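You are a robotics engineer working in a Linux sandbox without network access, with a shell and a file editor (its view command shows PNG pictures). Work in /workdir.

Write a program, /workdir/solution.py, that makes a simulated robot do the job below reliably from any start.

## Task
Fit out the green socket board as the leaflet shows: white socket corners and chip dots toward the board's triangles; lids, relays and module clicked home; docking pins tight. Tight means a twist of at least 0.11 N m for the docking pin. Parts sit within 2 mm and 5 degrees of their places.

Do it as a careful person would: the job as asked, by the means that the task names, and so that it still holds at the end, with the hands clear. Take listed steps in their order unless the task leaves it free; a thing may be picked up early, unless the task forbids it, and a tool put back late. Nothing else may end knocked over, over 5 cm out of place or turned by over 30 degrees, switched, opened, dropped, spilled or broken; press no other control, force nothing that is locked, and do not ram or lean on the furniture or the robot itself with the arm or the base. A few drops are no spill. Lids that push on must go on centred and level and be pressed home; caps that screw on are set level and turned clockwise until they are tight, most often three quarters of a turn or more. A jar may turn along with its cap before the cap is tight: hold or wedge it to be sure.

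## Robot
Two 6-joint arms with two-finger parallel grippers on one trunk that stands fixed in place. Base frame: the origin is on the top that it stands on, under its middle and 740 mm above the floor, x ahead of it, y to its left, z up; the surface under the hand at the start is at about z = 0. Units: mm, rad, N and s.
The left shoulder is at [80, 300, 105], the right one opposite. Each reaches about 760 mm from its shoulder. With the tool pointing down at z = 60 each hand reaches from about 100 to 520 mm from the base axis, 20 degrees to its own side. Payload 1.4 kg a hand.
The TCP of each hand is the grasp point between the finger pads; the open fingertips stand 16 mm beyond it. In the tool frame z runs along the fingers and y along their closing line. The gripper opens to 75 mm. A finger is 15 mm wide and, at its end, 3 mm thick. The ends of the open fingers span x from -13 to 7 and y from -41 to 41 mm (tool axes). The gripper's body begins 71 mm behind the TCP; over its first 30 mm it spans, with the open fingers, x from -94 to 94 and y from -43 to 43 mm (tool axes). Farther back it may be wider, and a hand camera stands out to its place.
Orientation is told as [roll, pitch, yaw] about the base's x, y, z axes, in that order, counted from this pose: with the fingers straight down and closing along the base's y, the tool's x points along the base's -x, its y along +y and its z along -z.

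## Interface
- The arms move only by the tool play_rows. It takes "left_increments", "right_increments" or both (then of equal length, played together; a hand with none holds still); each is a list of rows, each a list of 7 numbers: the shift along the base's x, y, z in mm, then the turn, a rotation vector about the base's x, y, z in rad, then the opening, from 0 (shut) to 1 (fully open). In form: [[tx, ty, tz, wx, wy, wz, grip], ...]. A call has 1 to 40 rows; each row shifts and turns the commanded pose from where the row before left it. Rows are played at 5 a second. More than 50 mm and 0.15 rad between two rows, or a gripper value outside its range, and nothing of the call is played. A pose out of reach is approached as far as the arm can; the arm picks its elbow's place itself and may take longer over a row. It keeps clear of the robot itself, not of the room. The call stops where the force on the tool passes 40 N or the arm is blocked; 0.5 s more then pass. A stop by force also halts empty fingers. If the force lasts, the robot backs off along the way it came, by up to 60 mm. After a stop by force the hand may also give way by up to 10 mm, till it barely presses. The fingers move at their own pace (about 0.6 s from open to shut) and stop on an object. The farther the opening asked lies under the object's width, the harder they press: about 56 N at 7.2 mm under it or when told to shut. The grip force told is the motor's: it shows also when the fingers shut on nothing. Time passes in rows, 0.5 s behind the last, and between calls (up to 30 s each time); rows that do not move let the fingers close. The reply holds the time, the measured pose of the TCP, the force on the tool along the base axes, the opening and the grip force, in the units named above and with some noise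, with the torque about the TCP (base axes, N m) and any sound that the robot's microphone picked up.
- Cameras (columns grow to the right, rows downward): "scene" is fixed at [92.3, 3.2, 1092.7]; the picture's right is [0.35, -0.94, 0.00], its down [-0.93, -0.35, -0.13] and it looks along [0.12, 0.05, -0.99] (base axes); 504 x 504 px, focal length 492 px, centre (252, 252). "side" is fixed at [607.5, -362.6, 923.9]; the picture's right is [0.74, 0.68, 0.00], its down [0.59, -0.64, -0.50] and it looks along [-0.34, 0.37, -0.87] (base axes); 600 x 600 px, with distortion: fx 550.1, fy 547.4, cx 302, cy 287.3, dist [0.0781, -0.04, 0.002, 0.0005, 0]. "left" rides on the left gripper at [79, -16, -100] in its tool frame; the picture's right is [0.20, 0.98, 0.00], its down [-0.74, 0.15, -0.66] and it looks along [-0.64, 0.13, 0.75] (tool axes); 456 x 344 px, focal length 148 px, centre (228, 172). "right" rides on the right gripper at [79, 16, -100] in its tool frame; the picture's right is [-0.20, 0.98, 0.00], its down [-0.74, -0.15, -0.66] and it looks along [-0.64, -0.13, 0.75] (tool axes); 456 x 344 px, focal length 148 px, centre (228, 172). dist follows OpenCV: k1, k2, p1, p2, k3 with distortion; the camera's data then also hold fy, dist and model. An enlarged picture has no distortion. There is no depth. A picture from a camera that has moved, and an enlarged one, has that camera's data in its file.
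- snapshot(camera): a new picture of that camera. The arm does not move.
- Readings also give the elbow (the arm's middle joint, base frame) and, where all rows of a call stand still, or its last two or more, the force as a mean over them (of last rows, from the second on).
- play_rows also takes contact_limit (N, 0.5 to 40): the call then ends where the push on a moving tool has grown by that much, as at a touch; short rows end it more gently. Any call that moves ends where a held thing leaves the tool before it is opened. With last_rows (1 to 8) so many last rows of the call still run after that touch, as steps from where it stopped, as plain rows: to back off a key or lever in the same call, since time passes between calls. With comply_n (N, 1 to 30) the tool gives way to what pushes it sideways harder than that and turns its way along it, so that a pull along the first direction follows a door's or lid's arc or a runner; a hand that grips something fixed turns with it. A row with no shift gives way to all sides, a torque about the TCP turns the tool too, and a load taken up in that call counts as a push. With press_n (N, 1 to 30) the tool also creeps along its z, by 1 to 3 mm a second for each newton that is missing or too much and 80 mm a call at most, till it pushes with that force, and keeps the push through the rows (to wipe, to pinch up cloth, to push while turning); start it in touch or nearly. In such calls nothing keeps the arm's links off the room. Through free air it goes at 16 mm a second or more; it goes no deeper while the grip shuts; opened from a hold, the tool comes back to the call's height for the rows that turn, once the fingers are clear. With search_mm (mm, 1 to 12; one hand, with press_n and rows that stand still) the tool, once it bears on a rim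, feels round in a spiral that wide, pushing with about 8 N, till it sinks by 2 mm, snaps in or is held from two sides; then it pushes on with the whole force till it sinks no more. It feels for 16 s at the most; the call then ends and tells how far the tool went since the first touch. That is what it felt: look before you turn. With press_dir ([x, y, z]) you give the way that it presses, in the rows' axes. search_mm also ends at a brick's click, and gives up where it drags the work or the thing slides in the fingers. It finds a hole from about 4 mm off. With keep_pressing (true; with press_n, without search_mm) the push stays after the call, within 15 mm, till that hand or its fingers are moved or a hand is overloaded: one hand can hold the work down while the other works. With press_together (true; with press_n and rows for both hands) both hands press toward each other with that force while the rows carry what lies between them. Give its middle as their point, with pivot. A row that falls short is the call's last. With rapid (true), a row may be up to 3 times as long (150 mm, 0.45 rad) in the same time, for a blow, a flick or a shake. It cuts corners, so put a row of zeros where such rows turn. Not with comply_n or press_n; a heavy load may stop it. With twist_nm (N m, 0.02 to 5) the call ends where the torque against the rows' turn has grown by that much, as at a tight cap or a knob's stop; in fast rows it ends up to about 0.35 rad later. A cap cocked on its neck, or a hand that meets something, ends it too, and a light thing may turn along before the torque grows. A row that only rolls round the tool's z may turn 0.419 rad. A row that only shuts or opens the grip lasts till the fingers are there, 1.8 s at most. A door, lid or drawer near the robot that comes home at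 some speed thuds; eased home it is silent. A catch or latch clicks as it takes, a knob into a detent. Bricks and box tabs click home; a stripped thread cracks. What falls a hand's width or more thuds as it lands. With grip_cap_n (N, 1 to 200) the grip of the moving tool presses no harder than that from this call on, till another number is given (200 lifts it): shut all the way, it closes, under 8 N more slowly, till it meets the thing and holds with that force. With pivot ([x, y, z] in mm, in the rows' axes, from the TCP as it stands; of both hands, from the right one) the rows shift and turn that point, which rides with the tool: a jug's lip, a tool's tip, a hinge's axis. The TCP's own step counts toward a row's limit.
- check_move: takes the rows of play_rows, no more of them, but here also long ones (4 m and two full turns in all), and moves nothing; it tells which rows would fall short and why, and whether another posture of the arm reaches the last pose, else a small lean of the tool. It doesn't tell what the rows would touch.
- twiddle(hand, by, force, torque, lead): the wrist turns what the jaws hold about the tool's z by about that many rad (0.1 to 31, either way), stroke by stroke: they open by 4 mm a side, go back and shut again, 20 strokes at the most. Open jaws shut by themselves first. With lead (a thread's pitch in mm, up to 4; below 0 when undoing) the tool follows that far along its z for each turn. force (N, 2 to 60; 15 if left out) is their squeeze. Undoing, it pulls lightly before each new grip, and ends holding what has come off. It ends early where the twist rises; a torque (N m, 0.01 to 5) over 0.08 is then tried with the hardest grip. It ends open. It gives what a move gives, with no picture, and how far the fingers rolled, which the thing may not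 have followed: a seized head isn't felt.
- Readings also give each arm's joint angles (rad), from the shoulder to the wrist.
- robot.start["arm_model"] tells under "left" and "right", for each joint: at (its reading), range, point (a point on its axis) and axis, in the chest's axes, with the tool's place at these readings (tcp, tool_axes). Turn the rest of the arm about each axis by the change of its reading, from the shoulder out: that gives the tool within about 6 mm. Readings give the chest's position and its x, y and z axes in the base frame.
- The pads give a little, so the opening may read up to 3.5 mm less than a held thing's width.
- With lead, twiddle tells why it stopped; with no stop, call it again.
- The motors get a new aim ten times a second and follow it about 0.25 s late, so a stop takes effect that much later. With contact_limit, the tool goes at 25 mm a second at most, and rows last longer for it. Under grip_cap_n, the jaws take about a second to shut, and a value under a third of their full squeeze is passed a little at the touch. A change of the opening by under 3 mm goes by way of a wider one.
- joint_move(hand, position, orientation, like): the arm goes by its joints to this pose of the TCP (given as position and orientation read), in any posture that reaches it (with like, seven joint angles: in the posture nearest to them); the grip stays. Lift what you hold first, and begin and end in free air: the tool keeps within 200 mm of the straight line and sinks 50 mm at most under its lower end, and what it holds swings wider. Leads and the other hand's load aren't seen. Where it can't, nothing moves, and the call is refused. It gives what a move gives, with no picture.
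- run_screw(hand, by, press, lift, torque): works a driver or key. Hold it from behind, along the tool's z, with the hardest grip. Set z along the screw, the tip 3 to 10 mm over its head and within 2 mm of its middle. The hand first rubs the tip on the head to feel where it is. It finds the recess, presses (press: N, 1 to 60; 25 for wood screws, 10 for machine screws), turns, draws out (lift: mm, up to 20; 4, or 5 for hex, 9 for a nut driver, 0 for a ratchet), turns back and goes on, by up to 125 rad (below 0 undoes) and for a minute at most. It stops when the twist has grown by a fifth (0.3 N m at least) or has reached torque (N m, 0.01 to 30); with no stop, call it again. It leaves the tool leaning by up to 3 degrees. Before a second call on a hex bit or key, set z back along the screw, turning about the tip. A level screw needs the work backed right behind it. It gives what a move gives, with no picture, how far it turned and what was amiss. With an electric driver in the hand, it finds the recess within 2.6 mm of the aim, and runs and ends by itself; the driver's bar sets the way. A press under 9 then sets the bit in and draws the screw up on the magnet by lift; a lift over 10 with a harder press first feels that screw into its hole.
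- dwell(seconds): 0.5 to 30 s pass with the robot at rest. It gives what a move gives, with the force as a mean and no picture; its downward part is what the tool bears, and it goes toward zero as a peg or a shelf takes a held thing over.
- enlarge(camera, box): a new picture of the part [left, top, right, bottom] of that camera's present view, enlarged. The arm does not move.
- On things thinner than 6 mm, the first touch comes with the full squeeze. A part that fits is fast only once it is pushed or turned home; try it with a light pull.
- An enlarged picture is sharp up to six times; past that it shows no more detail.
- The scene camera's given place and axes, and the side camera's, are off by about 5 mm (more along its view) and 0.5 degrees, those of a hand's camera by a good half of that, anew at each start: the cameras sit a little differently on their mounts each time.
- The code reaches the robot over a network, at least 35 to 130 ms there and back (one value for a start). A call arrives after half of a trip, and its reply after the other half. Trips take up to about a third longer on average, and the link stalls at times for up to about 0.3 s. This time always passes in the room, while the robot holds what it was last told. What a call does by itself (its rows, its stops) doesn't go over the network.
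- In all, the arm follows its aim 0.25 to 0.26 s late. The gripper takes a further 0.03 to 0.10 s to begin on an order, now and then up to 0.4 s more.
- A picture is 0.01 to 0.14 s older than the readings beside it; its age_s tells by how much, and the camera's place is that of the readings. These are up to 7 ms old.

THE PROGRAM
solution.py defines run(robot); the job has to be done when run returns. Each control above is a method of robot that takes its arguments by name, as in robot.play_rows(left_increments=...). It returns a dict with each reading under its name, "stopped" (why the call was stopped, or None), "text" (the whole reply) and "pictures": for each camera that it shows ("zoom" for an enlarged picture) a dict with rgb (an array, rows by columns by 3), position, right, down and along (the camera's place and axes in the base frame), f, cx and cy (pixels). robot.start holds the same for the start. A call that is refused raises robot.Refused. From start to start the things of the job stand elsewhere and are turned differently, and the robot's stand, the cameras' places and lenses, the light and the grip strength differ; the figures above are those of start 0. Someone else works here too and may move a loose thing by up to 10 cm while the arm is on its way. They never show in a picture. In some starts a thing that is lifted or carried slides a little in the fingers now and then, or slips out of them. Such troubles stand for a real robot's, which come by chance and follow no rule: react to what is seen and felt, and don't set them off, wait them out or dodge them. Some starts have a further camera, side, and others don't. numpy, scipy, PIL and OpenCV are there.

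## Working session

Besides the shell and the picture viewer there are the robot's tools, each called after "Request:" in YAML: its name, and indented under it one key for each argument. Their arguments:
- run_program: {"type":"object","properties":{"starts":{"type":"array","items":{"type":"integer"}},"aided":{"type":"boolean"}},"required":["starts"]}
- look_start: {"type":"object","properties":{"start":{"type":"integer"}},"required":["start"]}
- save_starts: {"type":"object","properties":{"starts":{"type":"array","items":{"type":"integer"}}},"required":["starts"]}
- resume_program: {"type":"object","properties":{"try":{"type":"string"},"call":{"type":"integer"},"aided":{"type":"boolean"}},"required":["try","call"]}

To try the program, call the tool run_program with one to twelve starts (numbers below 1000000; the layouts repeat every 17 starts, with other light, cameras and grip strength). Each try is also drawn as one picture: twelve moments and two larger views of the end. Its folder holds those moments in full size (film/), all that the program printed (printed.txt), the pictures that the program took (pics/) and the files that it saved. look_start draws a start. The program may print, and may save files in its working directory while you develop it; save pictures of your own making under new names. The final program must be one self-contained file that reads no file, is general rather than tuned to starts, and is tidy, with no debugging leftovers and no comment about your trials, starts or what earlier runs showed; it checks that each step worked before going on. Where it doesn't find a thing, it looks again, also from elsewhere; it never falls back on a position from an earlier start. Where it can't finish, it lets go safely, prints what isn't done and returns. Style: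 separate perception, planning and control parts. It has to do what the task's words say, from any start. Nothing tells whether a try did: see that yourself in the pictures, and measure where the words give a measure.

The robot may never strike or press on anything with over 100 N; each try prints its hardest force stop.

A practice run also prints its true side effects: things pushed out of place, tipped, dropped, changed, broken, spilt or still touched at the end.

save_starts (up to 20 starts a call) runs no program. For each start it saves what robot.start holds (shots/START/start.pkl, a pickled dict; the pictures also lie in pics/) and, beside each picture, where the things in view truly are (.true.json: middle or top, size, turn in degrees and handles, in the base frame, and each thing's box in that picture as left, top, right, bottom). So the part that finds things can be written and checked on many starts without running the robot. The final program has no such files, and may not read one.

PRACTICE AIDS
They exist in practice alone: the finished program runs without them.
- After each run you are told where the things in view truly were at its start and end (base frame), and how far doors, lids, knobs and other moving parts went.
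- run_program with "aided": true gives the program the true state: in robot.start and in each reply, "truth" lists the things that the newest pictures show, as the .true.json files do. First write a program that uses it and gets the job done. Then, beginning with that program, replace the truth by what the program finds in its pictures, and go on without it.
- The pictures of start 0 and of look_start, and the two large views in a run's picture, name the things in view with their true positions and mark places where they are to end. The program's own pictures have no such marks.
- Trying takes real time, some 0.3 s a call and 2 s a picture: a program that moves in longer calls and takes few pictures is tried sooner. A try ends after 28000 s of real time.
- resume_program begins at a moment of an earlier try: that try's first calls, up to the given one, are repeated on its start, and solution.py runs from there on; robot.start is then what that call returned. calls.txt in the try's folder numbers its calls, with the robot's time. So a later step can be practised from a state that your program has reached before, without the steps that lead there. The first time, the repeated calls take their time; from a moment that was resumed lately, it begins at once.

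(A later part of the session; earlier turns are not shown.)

```bash
cd /workdir && f(){ echo "== $1 $2-$3"; grep -v "search_shape\|_sight\|fit_board\|fit_held" runs/032_start$1/trace.txt | awk -v a=$2 -v b=$3 '$1>=a && $1<=b' | cut -c1-170; }; f 44 225 262; f 45 1625 1700; f 33 325 400; grep -n "cannot reach" runs/032_start*/trace.txt | grep PRINT; cat src/78_screwing.py
```

```text
== 44 225-262
 225  = pick right  
 225  mount right left docking pin Acc(right w20 gap6 lean0 at[346 62 16] c0.2 mounts)
 229   _insert right left docking pin [345.8 61.5 15.7] [346.1 61.2 99.7]
 230    = _measure [345.1 61.8 17.1] OFF [-0.3 -1.9 9.7][-0.8 -0.3 0.1] F[3 4 1] w18.8 
 232    = _measure [345.9 61.2 16.8] OFF [0.2 0.6 12.8][-0.0 -0.5 -0.0] F[-2 -1 -3] w18.8 
 234    = _measure [345.9 61.6 17.0] OFF [-0.7 -0.9 12.2][-0.1 -0.3 -0.1] F[3 5 -0] w18.8 
 236    = _measure [346.3 61.2 16.7] OFF [-0.3 -0.6 11.6][-0.0 -0.2 -0.2] F[-0 1 -0] w18.8 
 238    = _measure [345.4 62.0 16.7] OFF [2.2 1.0 6.7][0.1 -0.4 -0.3] F[4 7 3] w18.8 
 238    = _slide_home True re 0.0 F[4 7 3] w18.8 
 239   = stroke (0.91, False) tq 0.01 F[-6 -8 1] w18.8 
 240   = _measure [345.6 61.2 15.9] OFF [3.4 1.4 7.0][0.7 -1.0 -51.9] F[-6 -8 1] w18.8 
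 240   SEATED docking pin along 0.8 across -3.6 h 7.0 re 0.0 sz -0.77 [0.7 -1.0 -51.9] F[-6 -8 1] w18.8
 242   SETBACK the right arm cannot reach
 242  SETBACK the right arm cannot reach
 242 PRINT Setback: the right arm cannot reach.
 242 attempt docking pin tries 12 failed 1
 245  STATE 245 t 338.8 real 421 cpu 29
 256  _approach
 259  = _approach left  
== 45 1625-1700
1629   DETOURS
1643   = take True F[0 -1 -1] w11.2 
1648  = hand_over left  
1649  refused {'left': '[272 2 152]', 'right': '[274 -3 147]'}
1650  refused {'left': '[205 2 147]', 'right': '[210 -3 144]'}
1651  refused {'left': '[265 2 147]', 'right': '[270 -3 144]'}
1652  refused {'left': '[212 2 152]', 'right': '[214 -3 147]'}
1653  refused {'left': '[204 3 145]', 'right': '[209 -3 144]'}
1654  refused {'left': '[265 2 147]', 'right': '[268 -3 142]'}
1655  refused {'left': '[264 3 145]', 'right': '[269 -3 144]'}
1656  refused {'left': '[272 2 152]', 'right': '[273 -4 151]'}
1657  refused {'left': '[265 2 147]', 'right': '[266 -4 146]'}
1658  refused {'left': '[212 2 152]', 'right': '[213 -4 151]'}
1659  refused {'left': '[204 3 145]', 'right': '[206 -3 146]'}
1660  refused {'left': '[265 2 147]', 'right': '[265 -4 144]'}
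1661  refused {'left': '[264 3 145]', 'right': '[266 -3 146]'}
1661  SETBACK the module cannot get to its seat as it is held
1661 PRINT Setback: the module cannot get to its seat as it is held.
1661 attempt module tries 13 failed 1
1662  set_down left Acc(left w12 gap6 lean0 at[223 0 1] c0.0)
1670  STATE 1670 t 2053.3 real 2279 cpu 144
1681  GONE module[225 0 16]
1681  found module[222 -19 6](0, 1, 0) | missing ['chip'] spare 0
1681  choose module tries 12 failed 1
1681  = choose (module[222 -19 6](0, 1, 0), module in the ID slot, Acc(right w26 gap6 lean0 at[222 -4 6] c11.5))  
1681  pick module[222 -19 6](0, 1, 0) Acc(right w26 gap6 lean0 at[222 -4 6] c11.5)
1685     fit_resting 0.61 len 659 [0.9 0.2 -0.3][-0.2 -0.1 -1.0]
1685     recognise 0.61 len 658 (0, 1, 0)
1690   = take True F[1 2 1] w25.2 
1693  = pick right  
1694  refused {'right': '[276 -2 148]', 'left': '[262 10 143]'}
1695  refused {'right': '[274 -7 145]', 'left': '[260 7 142]'}
1696  refused {'right': '[220 -4 148]', 'left': '[209 12 150]'}
1697  refused {'right': '[215 -7 146]', 'left': '[204 9 148]'}
1698  refused {'right': '[275 -7 146]', 'left': '[264 9 148]'}
1699  refused {'right': '[278 -12 142]', 'left': '[260 -4 142]'}
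1700  refused {'right': '[280 -4 148]', 'left': '[269 12 150]'}
== 33 325-400
 325    !! stopped in row 2 (right hand): the torque grew by the amount asked; the commanded pose is now the measured one 
 325  = stroke (0.04, True) tq -0.13 F[3 4 2] w18.6 
 329 attempt docking pin tries 13 failed 0
 331  STATE 331 t 528.6 real 560 cpu 40
 342  missing ['socket']
 342  choose docking pin tries 12 failed 0
 342  = choose (docking pin[276 242 10](1, 0, 0), left docking pin, Acc(left w20 gap4 lean16 at[301 250 10] c19.4))  cpu 5s
 342  pick docking pin[276 242 10](1, 0, 0) Acc(left w20 gap4 lean16 at[301 250 10] c19.4)
 346     fit_resting 0.41 len 623 [-3.3 -2.5 -0.0][0.0 -0.1 -1.9]
 346     recognise 0.38 len 621 (1, 0, 0)
 346   SETBACK the docking pin is not where it was
 346  SETBACK the docking pin is not where it was
 346 PRINT Setback: the docking pin is not where it was.
 346 attempt docking pin tries 12 failed 1
 349  STATE 349 t 549.8 real 583 cpu 47
 360  found docking pin[179 -133 26] | missing ['socket'] spare 1
 360  choose docking pin tries 11 failed 1
 360  = choose (docking pin[179 -133 26], left docking pin, Acc(left w20 gap6 lean0 at[179 -133 0] c0.6))  
 360  pick docking pin[179 -133 26] Acc(left w20 gap6 lean0 at[179 -133 0] c0.6)
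 364     fit_resting 0.69 len 523 [-4.9 -1.6 0.0][-0.3 -0.0 0.3]
 364     recognise 0.69 len 531 (0, 0, 1)
 367   = take True F[0 -5 4] w18.2 
 370  = pick left  
 370  mount left left docking pin Acc(left w20 gap6 lean0 at[345 179 16] c0.0 mounts)
 374   _insert left left docking pin [344.7 178.7 15.7] [344.1 177.5 99.7]
 375    = _measure [343.4 180.0 15.3] OFF [1.8 -1.0 16.0][0.1 -0.1 -0.2] F[1 -0 0] w18.2 
 377    = _measure [343.8 180.3 15.8] OFF [-0.5 -0.3 11.1][-0.1 0.0 -0.1] F[3 -1 0] w18.2 
 379    = _measure [343.1 180.4 15.4] OFF [0.2 -0.4 11.7][0.1 -0.1 0.0] F[-1 -1 -2] w18.2 
 381    = _measure [343.0 179.9 15.3] OFF [0.4 0.3 5.3][-0.3 -0.1 0.1] F[1 -1 3] w18.2 
 381    = _slide_home True re 0.0 F[1 -1 3] w18.2 
 382   = stroke (3.51, False) tq 0.05 F[3 -2 7] w18.2 
 383   = _measure [343.0 180.8 15.5] OFF [-0.2 -0.6 4.5][-0.3 -1.2 159.2] F[3 -2 7] w18.2 
 383   SEATED docking pin along 0.6 across 0.3 h 4.5 re 0.0 sz -0.78 [-0.3 -1.2 159.2] F[3 -2 7] w18.2
 386  _approach
 389  = _approach left  
 394  = stroke (4.02, False) tq 0.07 F[3 -3 3] w18.8 
 400  = stroke (4.02, False) tq 0.05 F[4 -5 2] w18.7 
runs/032_start38/trace.txt:64: 189 PRINT Setback: the right arm cannot reach.
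runs/032_start44/trace.txt:128: 242 PRINT Setback: the right arm cannot reach.


class Screwing:
    """Turns a docking pin that stands in its bush down its thread until it is tight."""

    GRIP, TWIST = 35.0, 0.22    # N and N m: the fingers slip at well over this twist, and well under what strips the thread
    OPENING, STEP, PITCH = 32.0, 0.13, 1.0
    STROKES = 30

    def __init__(self, mounting, seat):
        self.mounting, self.hands, self.bench = mounting, mounting.hands, mounting.bench
        self.seat, self.place = seat, self.bench.board @ seat.place
        self.clutter = Clutter(self.bench.bodies([seat.part]))

    def _arc(self, arm, tool, axis, direction):
        """The poses through which the tool can turn about the pin, until something is in the way."""
        mover, poses = Mover(arm.model, self.clutter, self.OPENING), []
        for angle in np.arange(1, 48) * self.STEP * direction:
            turned = pose(axis) @ turn(EZ, angle) @ pose(-axis) @ tool
            if not mover.fits(turned, -1.0) or arm.model.actual.margin(turned) < 0.12:
                break
            poses.append(turned)
        return poses

    @staticmethod
    def _grip_pose(goal, height, yaw):
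        """The upright tool round the collar of a pin that stands this high over its seat."""
        return pose(goal[:3, 3] + EZ * (height + PIN.floor + 0.5 + TIP), rotation(EZ * yaw) @ TOOL_DOWN)

    def _approach(self):
        """Bring the arm that has the longest strokes to just over the pin; returns that arm."""
        options = [(self._arc(arm, self._grip_pose(self.place, 0, yaw), self.place[:3, 3], -1), arm)
                   for arm in self.hands.arms.values() for yaw in np.arange(12) * 30 * DEG]
        arc, arm = max(options, key=lambda option: len(option[0]) + 6 * (gap(option[1].pose, self.place)[0] < 120))
        if len(arc) < 3:
            raise Setback(f"no hand can turn the {self.seat.name}")
        self.hands.park(self.hands.other(arm))
        arm.opening = self.OPENING
        self.hands.travel(arm, shifted(arc[len(arc) // 2], EZ * 62))
        arm.stand()
        return arm

    def stroke(self, arm, tool, axis):
        """Turn clockwise as far as the hand can go; tells the angle, and whether the twist stopped it."""
        arc = self._arc(arm, tool, axis, -1)
        sinking = np.linspace(0.6, 0.6 + len(arc) * self.STEP * self.PITCH / (2 * math.pi), len(arc))
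        before = arm.pose
        free = not arc or arm.visit([shifted(turned, -EZ * z) for turned, z in zip(arc, sinking)], may_stop=True, twist_nm=self.TWIST)
        return -yaw_of(arm.pose @ inverse(before)) % (2 * math.pi), not free

    def _sight(self, arm, height):
        """The seat's true pose, and how high over it the pin stands."""
        view, camera = arm.look(self.place[:3, 3] + EZ * 25, 50)
        fix = self.mounting.sight_board(arm, view, camera, [(PIN.screen, shifted(self.place, EZ * height), 2.0)], 4)
        goal = fix @ self.place
        fit = search_shape(PIN.shape, shifted(goal, EZ * height), spread([0.4, 0.4, 2], [3 * DEG, 3 * DEG, 0.1 * DEG]),
                           view, camera, 5, [arm.fingers(), (BOARD_SHAPE, fix @ self.bench.board, -0.3)])
        if fit.support < 0.4 or fit.pose[2, 2] < math.cos(8 * DEG):
            self.seat.reopen()
            raise Setback(f"the {self.seat.name} does not stand in its bush")
        return goal, float(np.clip(fit.pose[2, 3] - goal[2, 3], 0, PIN.plug))

    def _tighten(self, arm):
        height, stops = PIN_ENTRY, 0
        for _ in range(self.STROKES):
            goal, height = self._sight(arm, height)
            if stops >= 2 and height < 1.2:
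                return
            tool = self._grip_pose(goal, height, yaw_of(pose(axes=arm.pose[:3, :3] @ TOOL_DOWN)))
            arc = [tool] + self._arc(arm, tool, goal[:3, 3], 1)
            arm.line(tool, 5)
            arm.visit(arc)
            arm.settle(arc[-1])
            arm.set_opening(0, grip_cap_n=self.GRIP)
            if abs(arm.width - 19) > 2.5:
                raise Setback(f"the {arm.side} hand did not get hold of the {self.seat.name}")
            angle, stopped = self.stroke(arm, arc[-1], goal[:3, 3])
            stops = stops + 1 if stopped and (not stops or angle < 1.6) else int(stopped)
            arm.set_opening(self.OPENING, may_stop=True)
        raise Setback(f"the {self.seat.name} is not yet tight")

    def run(self):
        arm = self._approach()
        try:
            self._tighten(arm)
            self.seat.finished = True
        finally:
            arm.set_opening(self.OPENING, may_stop=True, grip_cap_n=200)
            arm.nudge(EZ * max(0, 100 - arm.pose[2, 3]), 10)
```

```bash
cd /workdir && wc -l src/*.py && cat src/00_head.py src/10_geometry.py src/20_camera.py src/25_shapes.py
```

```text
    10 src/00_head.py
   144 src/10_geometry.py
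    76 src/20_camera.py
   152 src/25_shapes.py
   136 src/30_fit.py
   208 src/35_models.py
   136 src/38_bench.py
    52 src/40_arm_model.py
   166 src/45_table.py
   154 src/47_parts.py
    67 src/50_closeups.py
    75 src/60_clearance.py
   137 src/62_routes.py
   108 src/64_grasps.py
   267 src/66_planner.py
   200 src/70_arm.py
   125 src/72_hands.py
   188 src/74_survey.py
   269 src/76_skills.py
    89 src/78_screwing.py
   159 src/80_job.py
  2918 total
import itertools
import math
from dataclasses import dataclass, field, replace
from functools import cached_property, lru_cache, partial

import cv2
import numpy as np
from scipy import ndimage
from scipy.optimize import least_squares
from scipy.spatial.transform import Rotation


# ======================================================================
# Geometry: poses are 4 x 4 matrices, lengths are mm, angles are rad
# ======================================================================

EX, EY, EZ = np.eye(3)
DEG = math.pi / 180
TOOL_DOWN = np.diag([-1.0, 1.0, -1.0])


def rotation(vector):
    return cv2.Rodrigues(np.asarray(vector, float))[0]


def rotation_vector(matrix):
    return Rotation.from_matrix(matrix[:3, :3]).as_rotvec()


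def pose(position=(0, 0, 0), axes=None):
    result = np.eye(4)
    result[:3, 3] = position
    if axes is not None:
        result[:3, :3] = axes
    return result


def turn(axis, angle):
    return pose(axes=rotation(np.asarray(axis, float) * angle))


def flat_pose(x, y, z, yaw):
    return pose((x, y, z), rotation(EZ * yaw))


def inverse(frame):
    return pose(-frame[:3, :3].T @ frame[:3, 3], frame[:3, :3].T)


def transform(frame, points):
    return np.asarray(points, float) @ frame[:3, :3].T + frame[:3, 3]


def shifted(frame, offset):
    return pose(frame[:3, 3] + offset, frame[:3, :3])


def yaw_of(frame):
    return math.atan2(frame[1, 0] - frame[0, 1], frame[0, 0] + frame[1, 1])


def unit(vector):
    vector = np.asarray(vector, float)
    return vector / np.maximum(np.linalg.norm(vector, axis=-1, keepdims=True), 1e-12)


def nearest_axis(direction):
    """The axis, with its sign, that is nearest to a direction."""
    number = np.abs(direction).argmax()
    return tuple(int(x) for x in np.eye(3)[number] * np.sign(direction[number]))


def wrap(angle, period=2 * math.pi):
    return (angle + period / 2) % period - period / 2


def difference(start, goal):
    """The shift and the rotation vector, in the common frame, from one pose to another."""
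    return goal[:3, 3] - start[:3, 3], rotation_vector(goal[:3, :3] @ start[:3, :3].T)


def gap(start, goal):
    shift, spin = difference(start, goal)
    return np.linalg.norm(shift), np.linalg.norm(spin)


def between(start, goal, share):
    shift, spin = difference(start, goal)
    return pose(start[:3, 3] + share * shift, rotation(share * spin) @ start[:3, :3])


class Kinematics:
    """One arm: a turning base, three parallel joints, a sideways joint and a roll."""

    MOVING = [0, 1, 3, 4, 5, 6]

    def __init__(self, model, chest):
        self.at = np.array(model["at"])[self.MOVING]
        self.limits = np.array(model["range"])[self.MOVING]
        self.points = transform(chest, np.array(model["point"])[self.MOVING])
        self.axes = unit(np.array(model["axis"])[self.MOVING] @ chest[:3, :3].T)
        self.tool = chest @ pose(model["tcp"], Rotation.from_matrix(np.array(model["tool_axes"]).T).as_matrix())
        self.stand = np.eye(4)
        base, shoulder, elbow, wrist, _, roll = self.points
        self.base = base[:2]
        self.forward = unit(np.cross(self.axes[1], EZ))
        self.centre = roll + self.axes[5] * ((self.points[4] - roll) @ self.axes[5])
        self.centre_in_tool = transform(inverse(self.tool), self.centre)
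        self.shoulder, self.upper, self.fore, self.hand = (
            complex(v @ self.forward, v[2]) for v in
            (shoulder - np.append(self.base, 0), elbow - shoulder, wrist - elbow, self.centre - wrist))

    def chain(self, joints):
        """The tool's pose, and a point on each joint's axis with that axis, at these joint angles."""
        frame, points, axes = self.stand, [], []
        for point, axis, angle in zip(self.points, self.axes, joints - self.at):
            points.append(transform(frame, point))
            axes.append(frame[:3, :3] @ axis)
            spin = rotation(axis * angle)
            frame = frame @ pose(point - spin @ point, spin)
        return frame @ self.tool, np.array(points), np.array(axes)

    def solve(self, tool):
        """The joint angles for a tool pose, with the elbow up; None where the arm is too short."""
        tool = inverse(self.stand) @ tool
        centre = transform(tool, self.centre_in_tool)
        offset = centre[:2] - self.base
        heading = wrap(math.atan2(offset[1], offset[0]) - math.atan2(self.forward[1], self.forward[0]))
        change = rotation(-EZ * heading) @ tool[:3, :3] @ self.tool[:3, :3].T
        frame = np.column_stack([self.forward, self.axes[1], EZ])
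        roll_axis = frame.T @ change @ self.axes[5]
        rest = frame.T @ self.axes[5]
        sign = math.copysign(1, rest[2])
        pitch = math.atan2(sign * roll_axis[0], sign * roll_axis[2]) - math.atan2(sign * rest[0], sign * rest[2])
        side = (math.asin(rest[1]) - math.asin(np.clip(roll_axis[1], -1, 1))) * sign * (self.axes[4] @ self.forward)
        left = rotation(-self.axes[4] * side) @ rotation(-self.axes[1] * pitch) @ change
        across = unit(np.cross(self.axes[5], self.forward))
        roll = math.atan2(np.cross(across, left @ across) @ self.axes[5], across @ left @ across)
        wrist = complex(np.hypot(*offset), centre[2]) - self.hand * np.exp(-1j * pitch) - self.shoulder
        cosine = (abs(wrist) ** 2 + abs(self.upper) ** 2 - abs(self.fore) ** 2) / (2 * abs(wrist) * abs(self.upper))
        if abs(cosine) >= 1:
            return None
        upper = wrist / abs(wrist) * abs(self.upper) * np.exp(1j * math.acos(cosine))
        lift, bend = -np.angle(upper / self.upper), -np.angle((wrist - upper) / self.fore)
        return self.at + np.array([heading * self.axes[0][2], lift, bend - lift, pitch - bend, side, roll])

    def margin(self, tool):
        """How far (rad) the joint nearest to its end stays from it; below zero out of reach."""
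        joints = self.solve(tool)
        if joints is None:
            return -1.0
        room = np.minimum(joints - self.limits[:, 0], self.limits[:, 1] - joints)
        room[2] = min(room[2], (joints[2] - 0.45) / 2)
        return room.min()


# ======================================================================
# Perception: pictures
# ======================================================================

class View:
    """A picture with the camera's model. `frame` is the camera's pose as the robot reads it."""

    BORDER = 84

    def __init__(self, picture):
        self.rgb = np.ascontiguousarray(picture["rgb"], np.uint8)
        self.height, self.width = self.rgb.shape[:2]
        axes = np.column_stack([picture["right"], picture["down"], picture["along"]])
        self.frame = pose(picture["position"], Rotation.from_matrix(axes).as_matrix())
        self.focal = np.array([picture["f"], picture.get("fy", picture["f"])], float)
        self.centre = np.array([picture["cx"], picture["cy"]], float) - 0.5
        self.distortion = np.array(picture["dist"], float) if picture.get("dist") is not None else None

    def reduced(self, factor):
        """The same view with fewer pixels."""
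        return View({"rgb": cv2.resize(self.rgb, None, fx=factor, fy=factor, interpolation=cv2.INTER_AREA),
                     "position": self.frame[:3, 3], **dict(zip(("right", "down", "along"), self.frame[:3, :3].T)),
                     "f": self.focal[0] * factor, "fy": self.focal[1] * factor,
                     **dict(zip(("cx", "cy"), (self.centre + 0.5) * factor))})

    def project(self, points):
        """Pixels of points that are given in the camera's frame."""
        points = np.asarray(points, float)
        flat = points[..., :2] / np.maximum(points[..., 2:], 1e-3)
        if self.distortion is not None:
            k1, k2, p1, p2, k3 = self.distortion
            x, y = flat[..., 0], flat[..., 1]
            r2 = np.minimum(x * x + y * y, 1.5)
            gain = 1 + r2 * (k1 + r2 * (k2 + r2 * k3))
            flat = np.stack([x * gain + 2 * p1 * x * y + p2 * (r2 + 2 * x * x),
                             y * gain + 2 * p2 * x * y + p1 * (r2 + 2 * y * y)], -1)
        return flat * self.focal + self.centre

    def rays(self, pixels):
        """Directions, in the camera's frame, of the pixels of an undistorted picture."""
        flat = (np.asarray(pixels, float) - self.centre) / self.focal
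        return np.concatenate([flat, np.ones_like(flat[..., :1])], -1)

    def contains(self, pixels, border=0):
        return ((pixels[..., 0] >= border) & (pixels[..., 0] <= self.width - 1 - border)
                & (pixels[..., 1] >= border) & (pixels[..., 1] <= self.height - 1 - border))

    @cached_property
    def smooth(self):
        """The colours, lightly blurred, on a scale that gives dark things more contrast."""
        return cv2.GaussianBlur(np.sqrt(self.rgb.astype(np.float32) + 12) * 20, (0, 0), 0.6)

    @cached_property
    def faint(self):
        """The slope at which an edge starts to stand out of the picture's grain."""
        slope = np.linalg.norm(self.smooth[:, 2:] - self.smooth[:, :-2], axis=2) / 2
        return 1.5 + 1.5 * float(np.percentile(slope, 35))

    @cached_property
    def edge_fields(self):
        """Half-size maps of edge strength by direction, with a border: 16 that rise in brightness, then 8 of either sign."""
        small = cv2.resize(self.smooth, None, fx=0.5, fy=0.5, interpolation=cv2.INTER_AREA)
        across, down = (cv2.Sobel(small, cv2.CV_32F, *order) / 8 for order in ((1, 0), (0, 1)))
        whole = (across * across + down * down).sum(2)
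        signed, either = [None] * 16, []
        for sector in range(8):
            slope = across * math.cos(sector * math.pi / 8) + down * math.sin(sector * math.pi / 8)
            power = (slope * slope).sum(2)
            strength = (power / (whole + 1e-3)) ** 4 * power / (power + 4 * self.faint ** 2)
            rising = slope.sum(2) > 0
            signed[sector], signed[sector + 8] = strength * rising, strength * ~rising
            either.append(strength)
        return [np.pad(cv2.GaussianBlur(layer, (0, 0), 0.8) * 255, self.BORDER, constant_values=13).astype(np.uint8)
                for layer in signed + either]


# ======================================================================
# Perception: shapes made of convex solids, and the edges that they show
# ======================================================================

def rectangle(width, depth, x=0.0, y=0.0, radius=0.0):
    """Corners of a rectangle, anticlockwise; `radius` rounds them."""
    angles = np.linspace(0, math.pi / 2, 5) if radius else [0]
    return np.array([(x + sx * (width / 2 - radius) + radius * math.cos(a + k * math.pi / 2),
                      y + sy * (depth / 2 - radius) + radius * math.sin(a + k * math.pi / 2))
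                     for k, (sx, sy) in enumerate([(1, 1), (-1, 1), (-1, -1), (1, -1)]) for a in angles])


def circle(diameter, x=0.0, y=0.0, count=24):
    angles = np.arange(count) * 2 * math.pi / count
    radius = diameter / (1 + math.cos(math.pi / count))
    return np.column_stack([x + radius * np.cos(angles), y + radius * np.sin(angles)])


def at_height(outline, z):
    return np.column_stack([outline, np.full(len(outline), float(z))])


class Solid:
    """A convex body, skinned over rings of equally many corners."""

    def __init__(self, paint, *rings):
        self.paint = paint
        rings = np.array(rings, float)
        levels, count = rings.shape[:2]
        self.corners = rings.reshape(-1, 3)
        index = np.arange(levels * count).reshape(levels, count)
        self.faces = [list(index[0]), list(index[-1])] + [
            [index[a, k], index[a, (k + 1) % count], index[a + 1, (k + 1) % count], index[a + 1, k]]
            for a in range(levels - 1) for k in range(count)]
        middle, planes, sides = self.corners.mean(0), [], {}
        for number, face in enumerate(self.faces):
            points = self.corners[face]
            normal = unit(np.cross(points, np.roll(points, -1, 0)).sum(0))
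            normal *= np.sign(normal @ (points.mean(0) - middle))
            planes.append(np.append(normal, -(self.corners @ normal).max()))
            for pair in zip(face, face[1:] + face[:1]):
                sides.setdefault(tuple(sorted(pair)), []).append(number)
        self.planes = np.array(planes)
        self.sides = np.array([[*pair, *faces] for pair, faces in sides.items()])

    def depth(self, points):
        """How far the points lie inside; below zero outside."""
        return -(points @ self.planes[:, :3].T + self.planes[:, 3]).max(-1)

    def hides(self, eye, points, grow):
        """Which points the solid, grown by `grow`, hides from the eye."""
        return rays_meet(self.planes[:, None], eye, points, grow)


def rays_meet(planes, eye, points, grow):
    """Which rays from the eye to the points meet a solid; `planes` holds the faces by rows and the solids by columns."""
    start = planes[..., :3] @ eye + planes[..., 3] - grow
    slope = planes[..., :3] @ (points - eye).T + 1e-9
    crossing = -start[..., None] / slope
    enter = np.where(slope < 0, crossing, 0).max(0)
    leave = np.where(slope > 0, crossing, 1).min(0)
    return (enter < np.minimum(leave, 1)).any(0)


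def prism(paint, outline, bottom, top):
    return Solid(paint, at_height(outline, bottom), at_height(outline, top))


def block(paint, width, depth, bottom, top, x=0.0, y=0.0, radius=0.0, bevel=0.0):
    outline = rectangle(width, depth, x, y, radius)
    if not bevel:
        return prism(paint, outline, bottom, top)
    inner = rectangle(width - 2 * bevel, depth - 2 * bevel, x, y, radius and max(radius - bevel, 0.1))
    return Solid(paint, at_height(inner, bottom), at_height(outline, bottom + bevel),
                 at_height(outline, top - bevel), at_height(inner, top))


def lathe(paint, profile, x=0.0, y=0.0):
    return Solid(paint, *[at_height(circle(diameter, x, y), z) for diameter, z in profile])


@dataclass
class Mark:
    """An outline printed on or cut into a face; `tone` is 1 where it is lighter inside, -1 where darker."""
    corners: np.ndarray
    tone: int
    normal: tuple = (0, 0, 1)


def mark(outline, z, tone):
    return Mark(at_height(outline, z), tone)


class Shape:
    """Solids and marks, with sample points along all edges that can show in a picture."""

    def __init__(self, solids, marks=(), spacing=1.0):
        self.solids = list(solids)
        self.corners = np.concatenate([solid.corners for solid in self.solids])
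        self.groups = [np.stack([solid.planes for solid in self.solids if len(solid.planes) == count], 1)
                       for count in {len(solid.planes) for solid in self.solids}]
        lines = [(solid.corners[i], solid.corners[j], solid.planes[a, :3], solid.planes[b, :3], np.zeros(3), number,
                  a < 2 or solid.planes[a, :3] @ solid.planes[b, :3] < math.cos(50 * DEG))
                 for number, solid in enumerate(self.solids) for i, j, a, b in solid.sides]
        for item in marks:
            normal, middle = np.array(item.normal, float), item.corners.mean(0)
            for start, end in zip(item.corners, np.roll(item.corners, -1, 0)):
                inward = unit(np.cross(normal, end - start))
                light = inward * np.sign(inward @ (middle - start)) * item.tone
                lines.append((start, end, normal, normal, light, -1, True))
        self.lines = [np.array(column) for column in zip(*lines)]
        start, end, first, second, light, owner, sharp = self.lines
        length = np.linalg.norm(end - start, axis=1)
        count = np.maximum(1, np.round(length / spacing)).astype(int)
        line = np.repeat(np.arange(len(count)), count)
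        share = np.concatenate([(np.arange(n) + 0.5) / n for n in count])
        points = start[line] + share[:, None] * (end - start)[line]
        keep = self._exposed(points, first[line], second[line], owner[line]) & (length[line] > 1e-6)
        self.line, self.share, self.points = line[keep], share[keep], points[keep]
        self.first, self.second, self.light, self.owner, self.sharp = (
            column[self.line] for column in (first, second, light, owner, sharp))
        self.tangents = unit(end - start)[self.line]
        self.lengths = (length / count)[self.line]

    def _exposed(self, points, first, second, owner):
        """Leave out edges that are buried, or where two solids of one paint join flush."""
        paints = np.array([solid.paint for solid in self.solids])
        beyond = [points + 0.05 * unit(first - second * (first * second).sum(1, keepdims=True)) - 0.02 * second,
                  points + 0.05 * unit(second - first * (first * second).sum(1, keepdims=True)) - 0.02 * first]
        outside = points + 0.04 * unit(first + second)
        buried, flush = np.zeros(len(points), bool), np.zeros(len(points), bool)
        covered = np.zeros((2, len(points)), bool)
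        for number, solid in enumerate(self.solids):
            near = np.flatnonzero((solid.depth(points) > -0.1) & (owner != number) & (owner >= 0))
            inside = np.array([solid.depth(p[near]) > 0 for p in beyond])
            covered[:, near] |= inside
            buried[near] |= solid.depth(outside[near]) > 0
            flush[near] |= inside.any(0) & (paints[owner[near]] == solid.paint)
        return ~(covered.all(0) | (flush & ~buried))

    def hides(self, eye, points, grow=-0.03):
        return np.any([rays_meet(planes, eye, points, grow) for planes in self.groups], 0)

    def visible(self, eye):
        """Indices of the edge samples that show from an eye, given in the shape's frame."""
        sight = unit(eye - self.points)
        first, second = (sight * self.first).sum(1), (sight * self.second).sum(1)
        outline = first * second < 0
        index = np.flatnonzero(outline | (self.sharp & (first > 0.05) & (second > 0.05)))
        return index[~self.hides(eye, self.points[index])]
```

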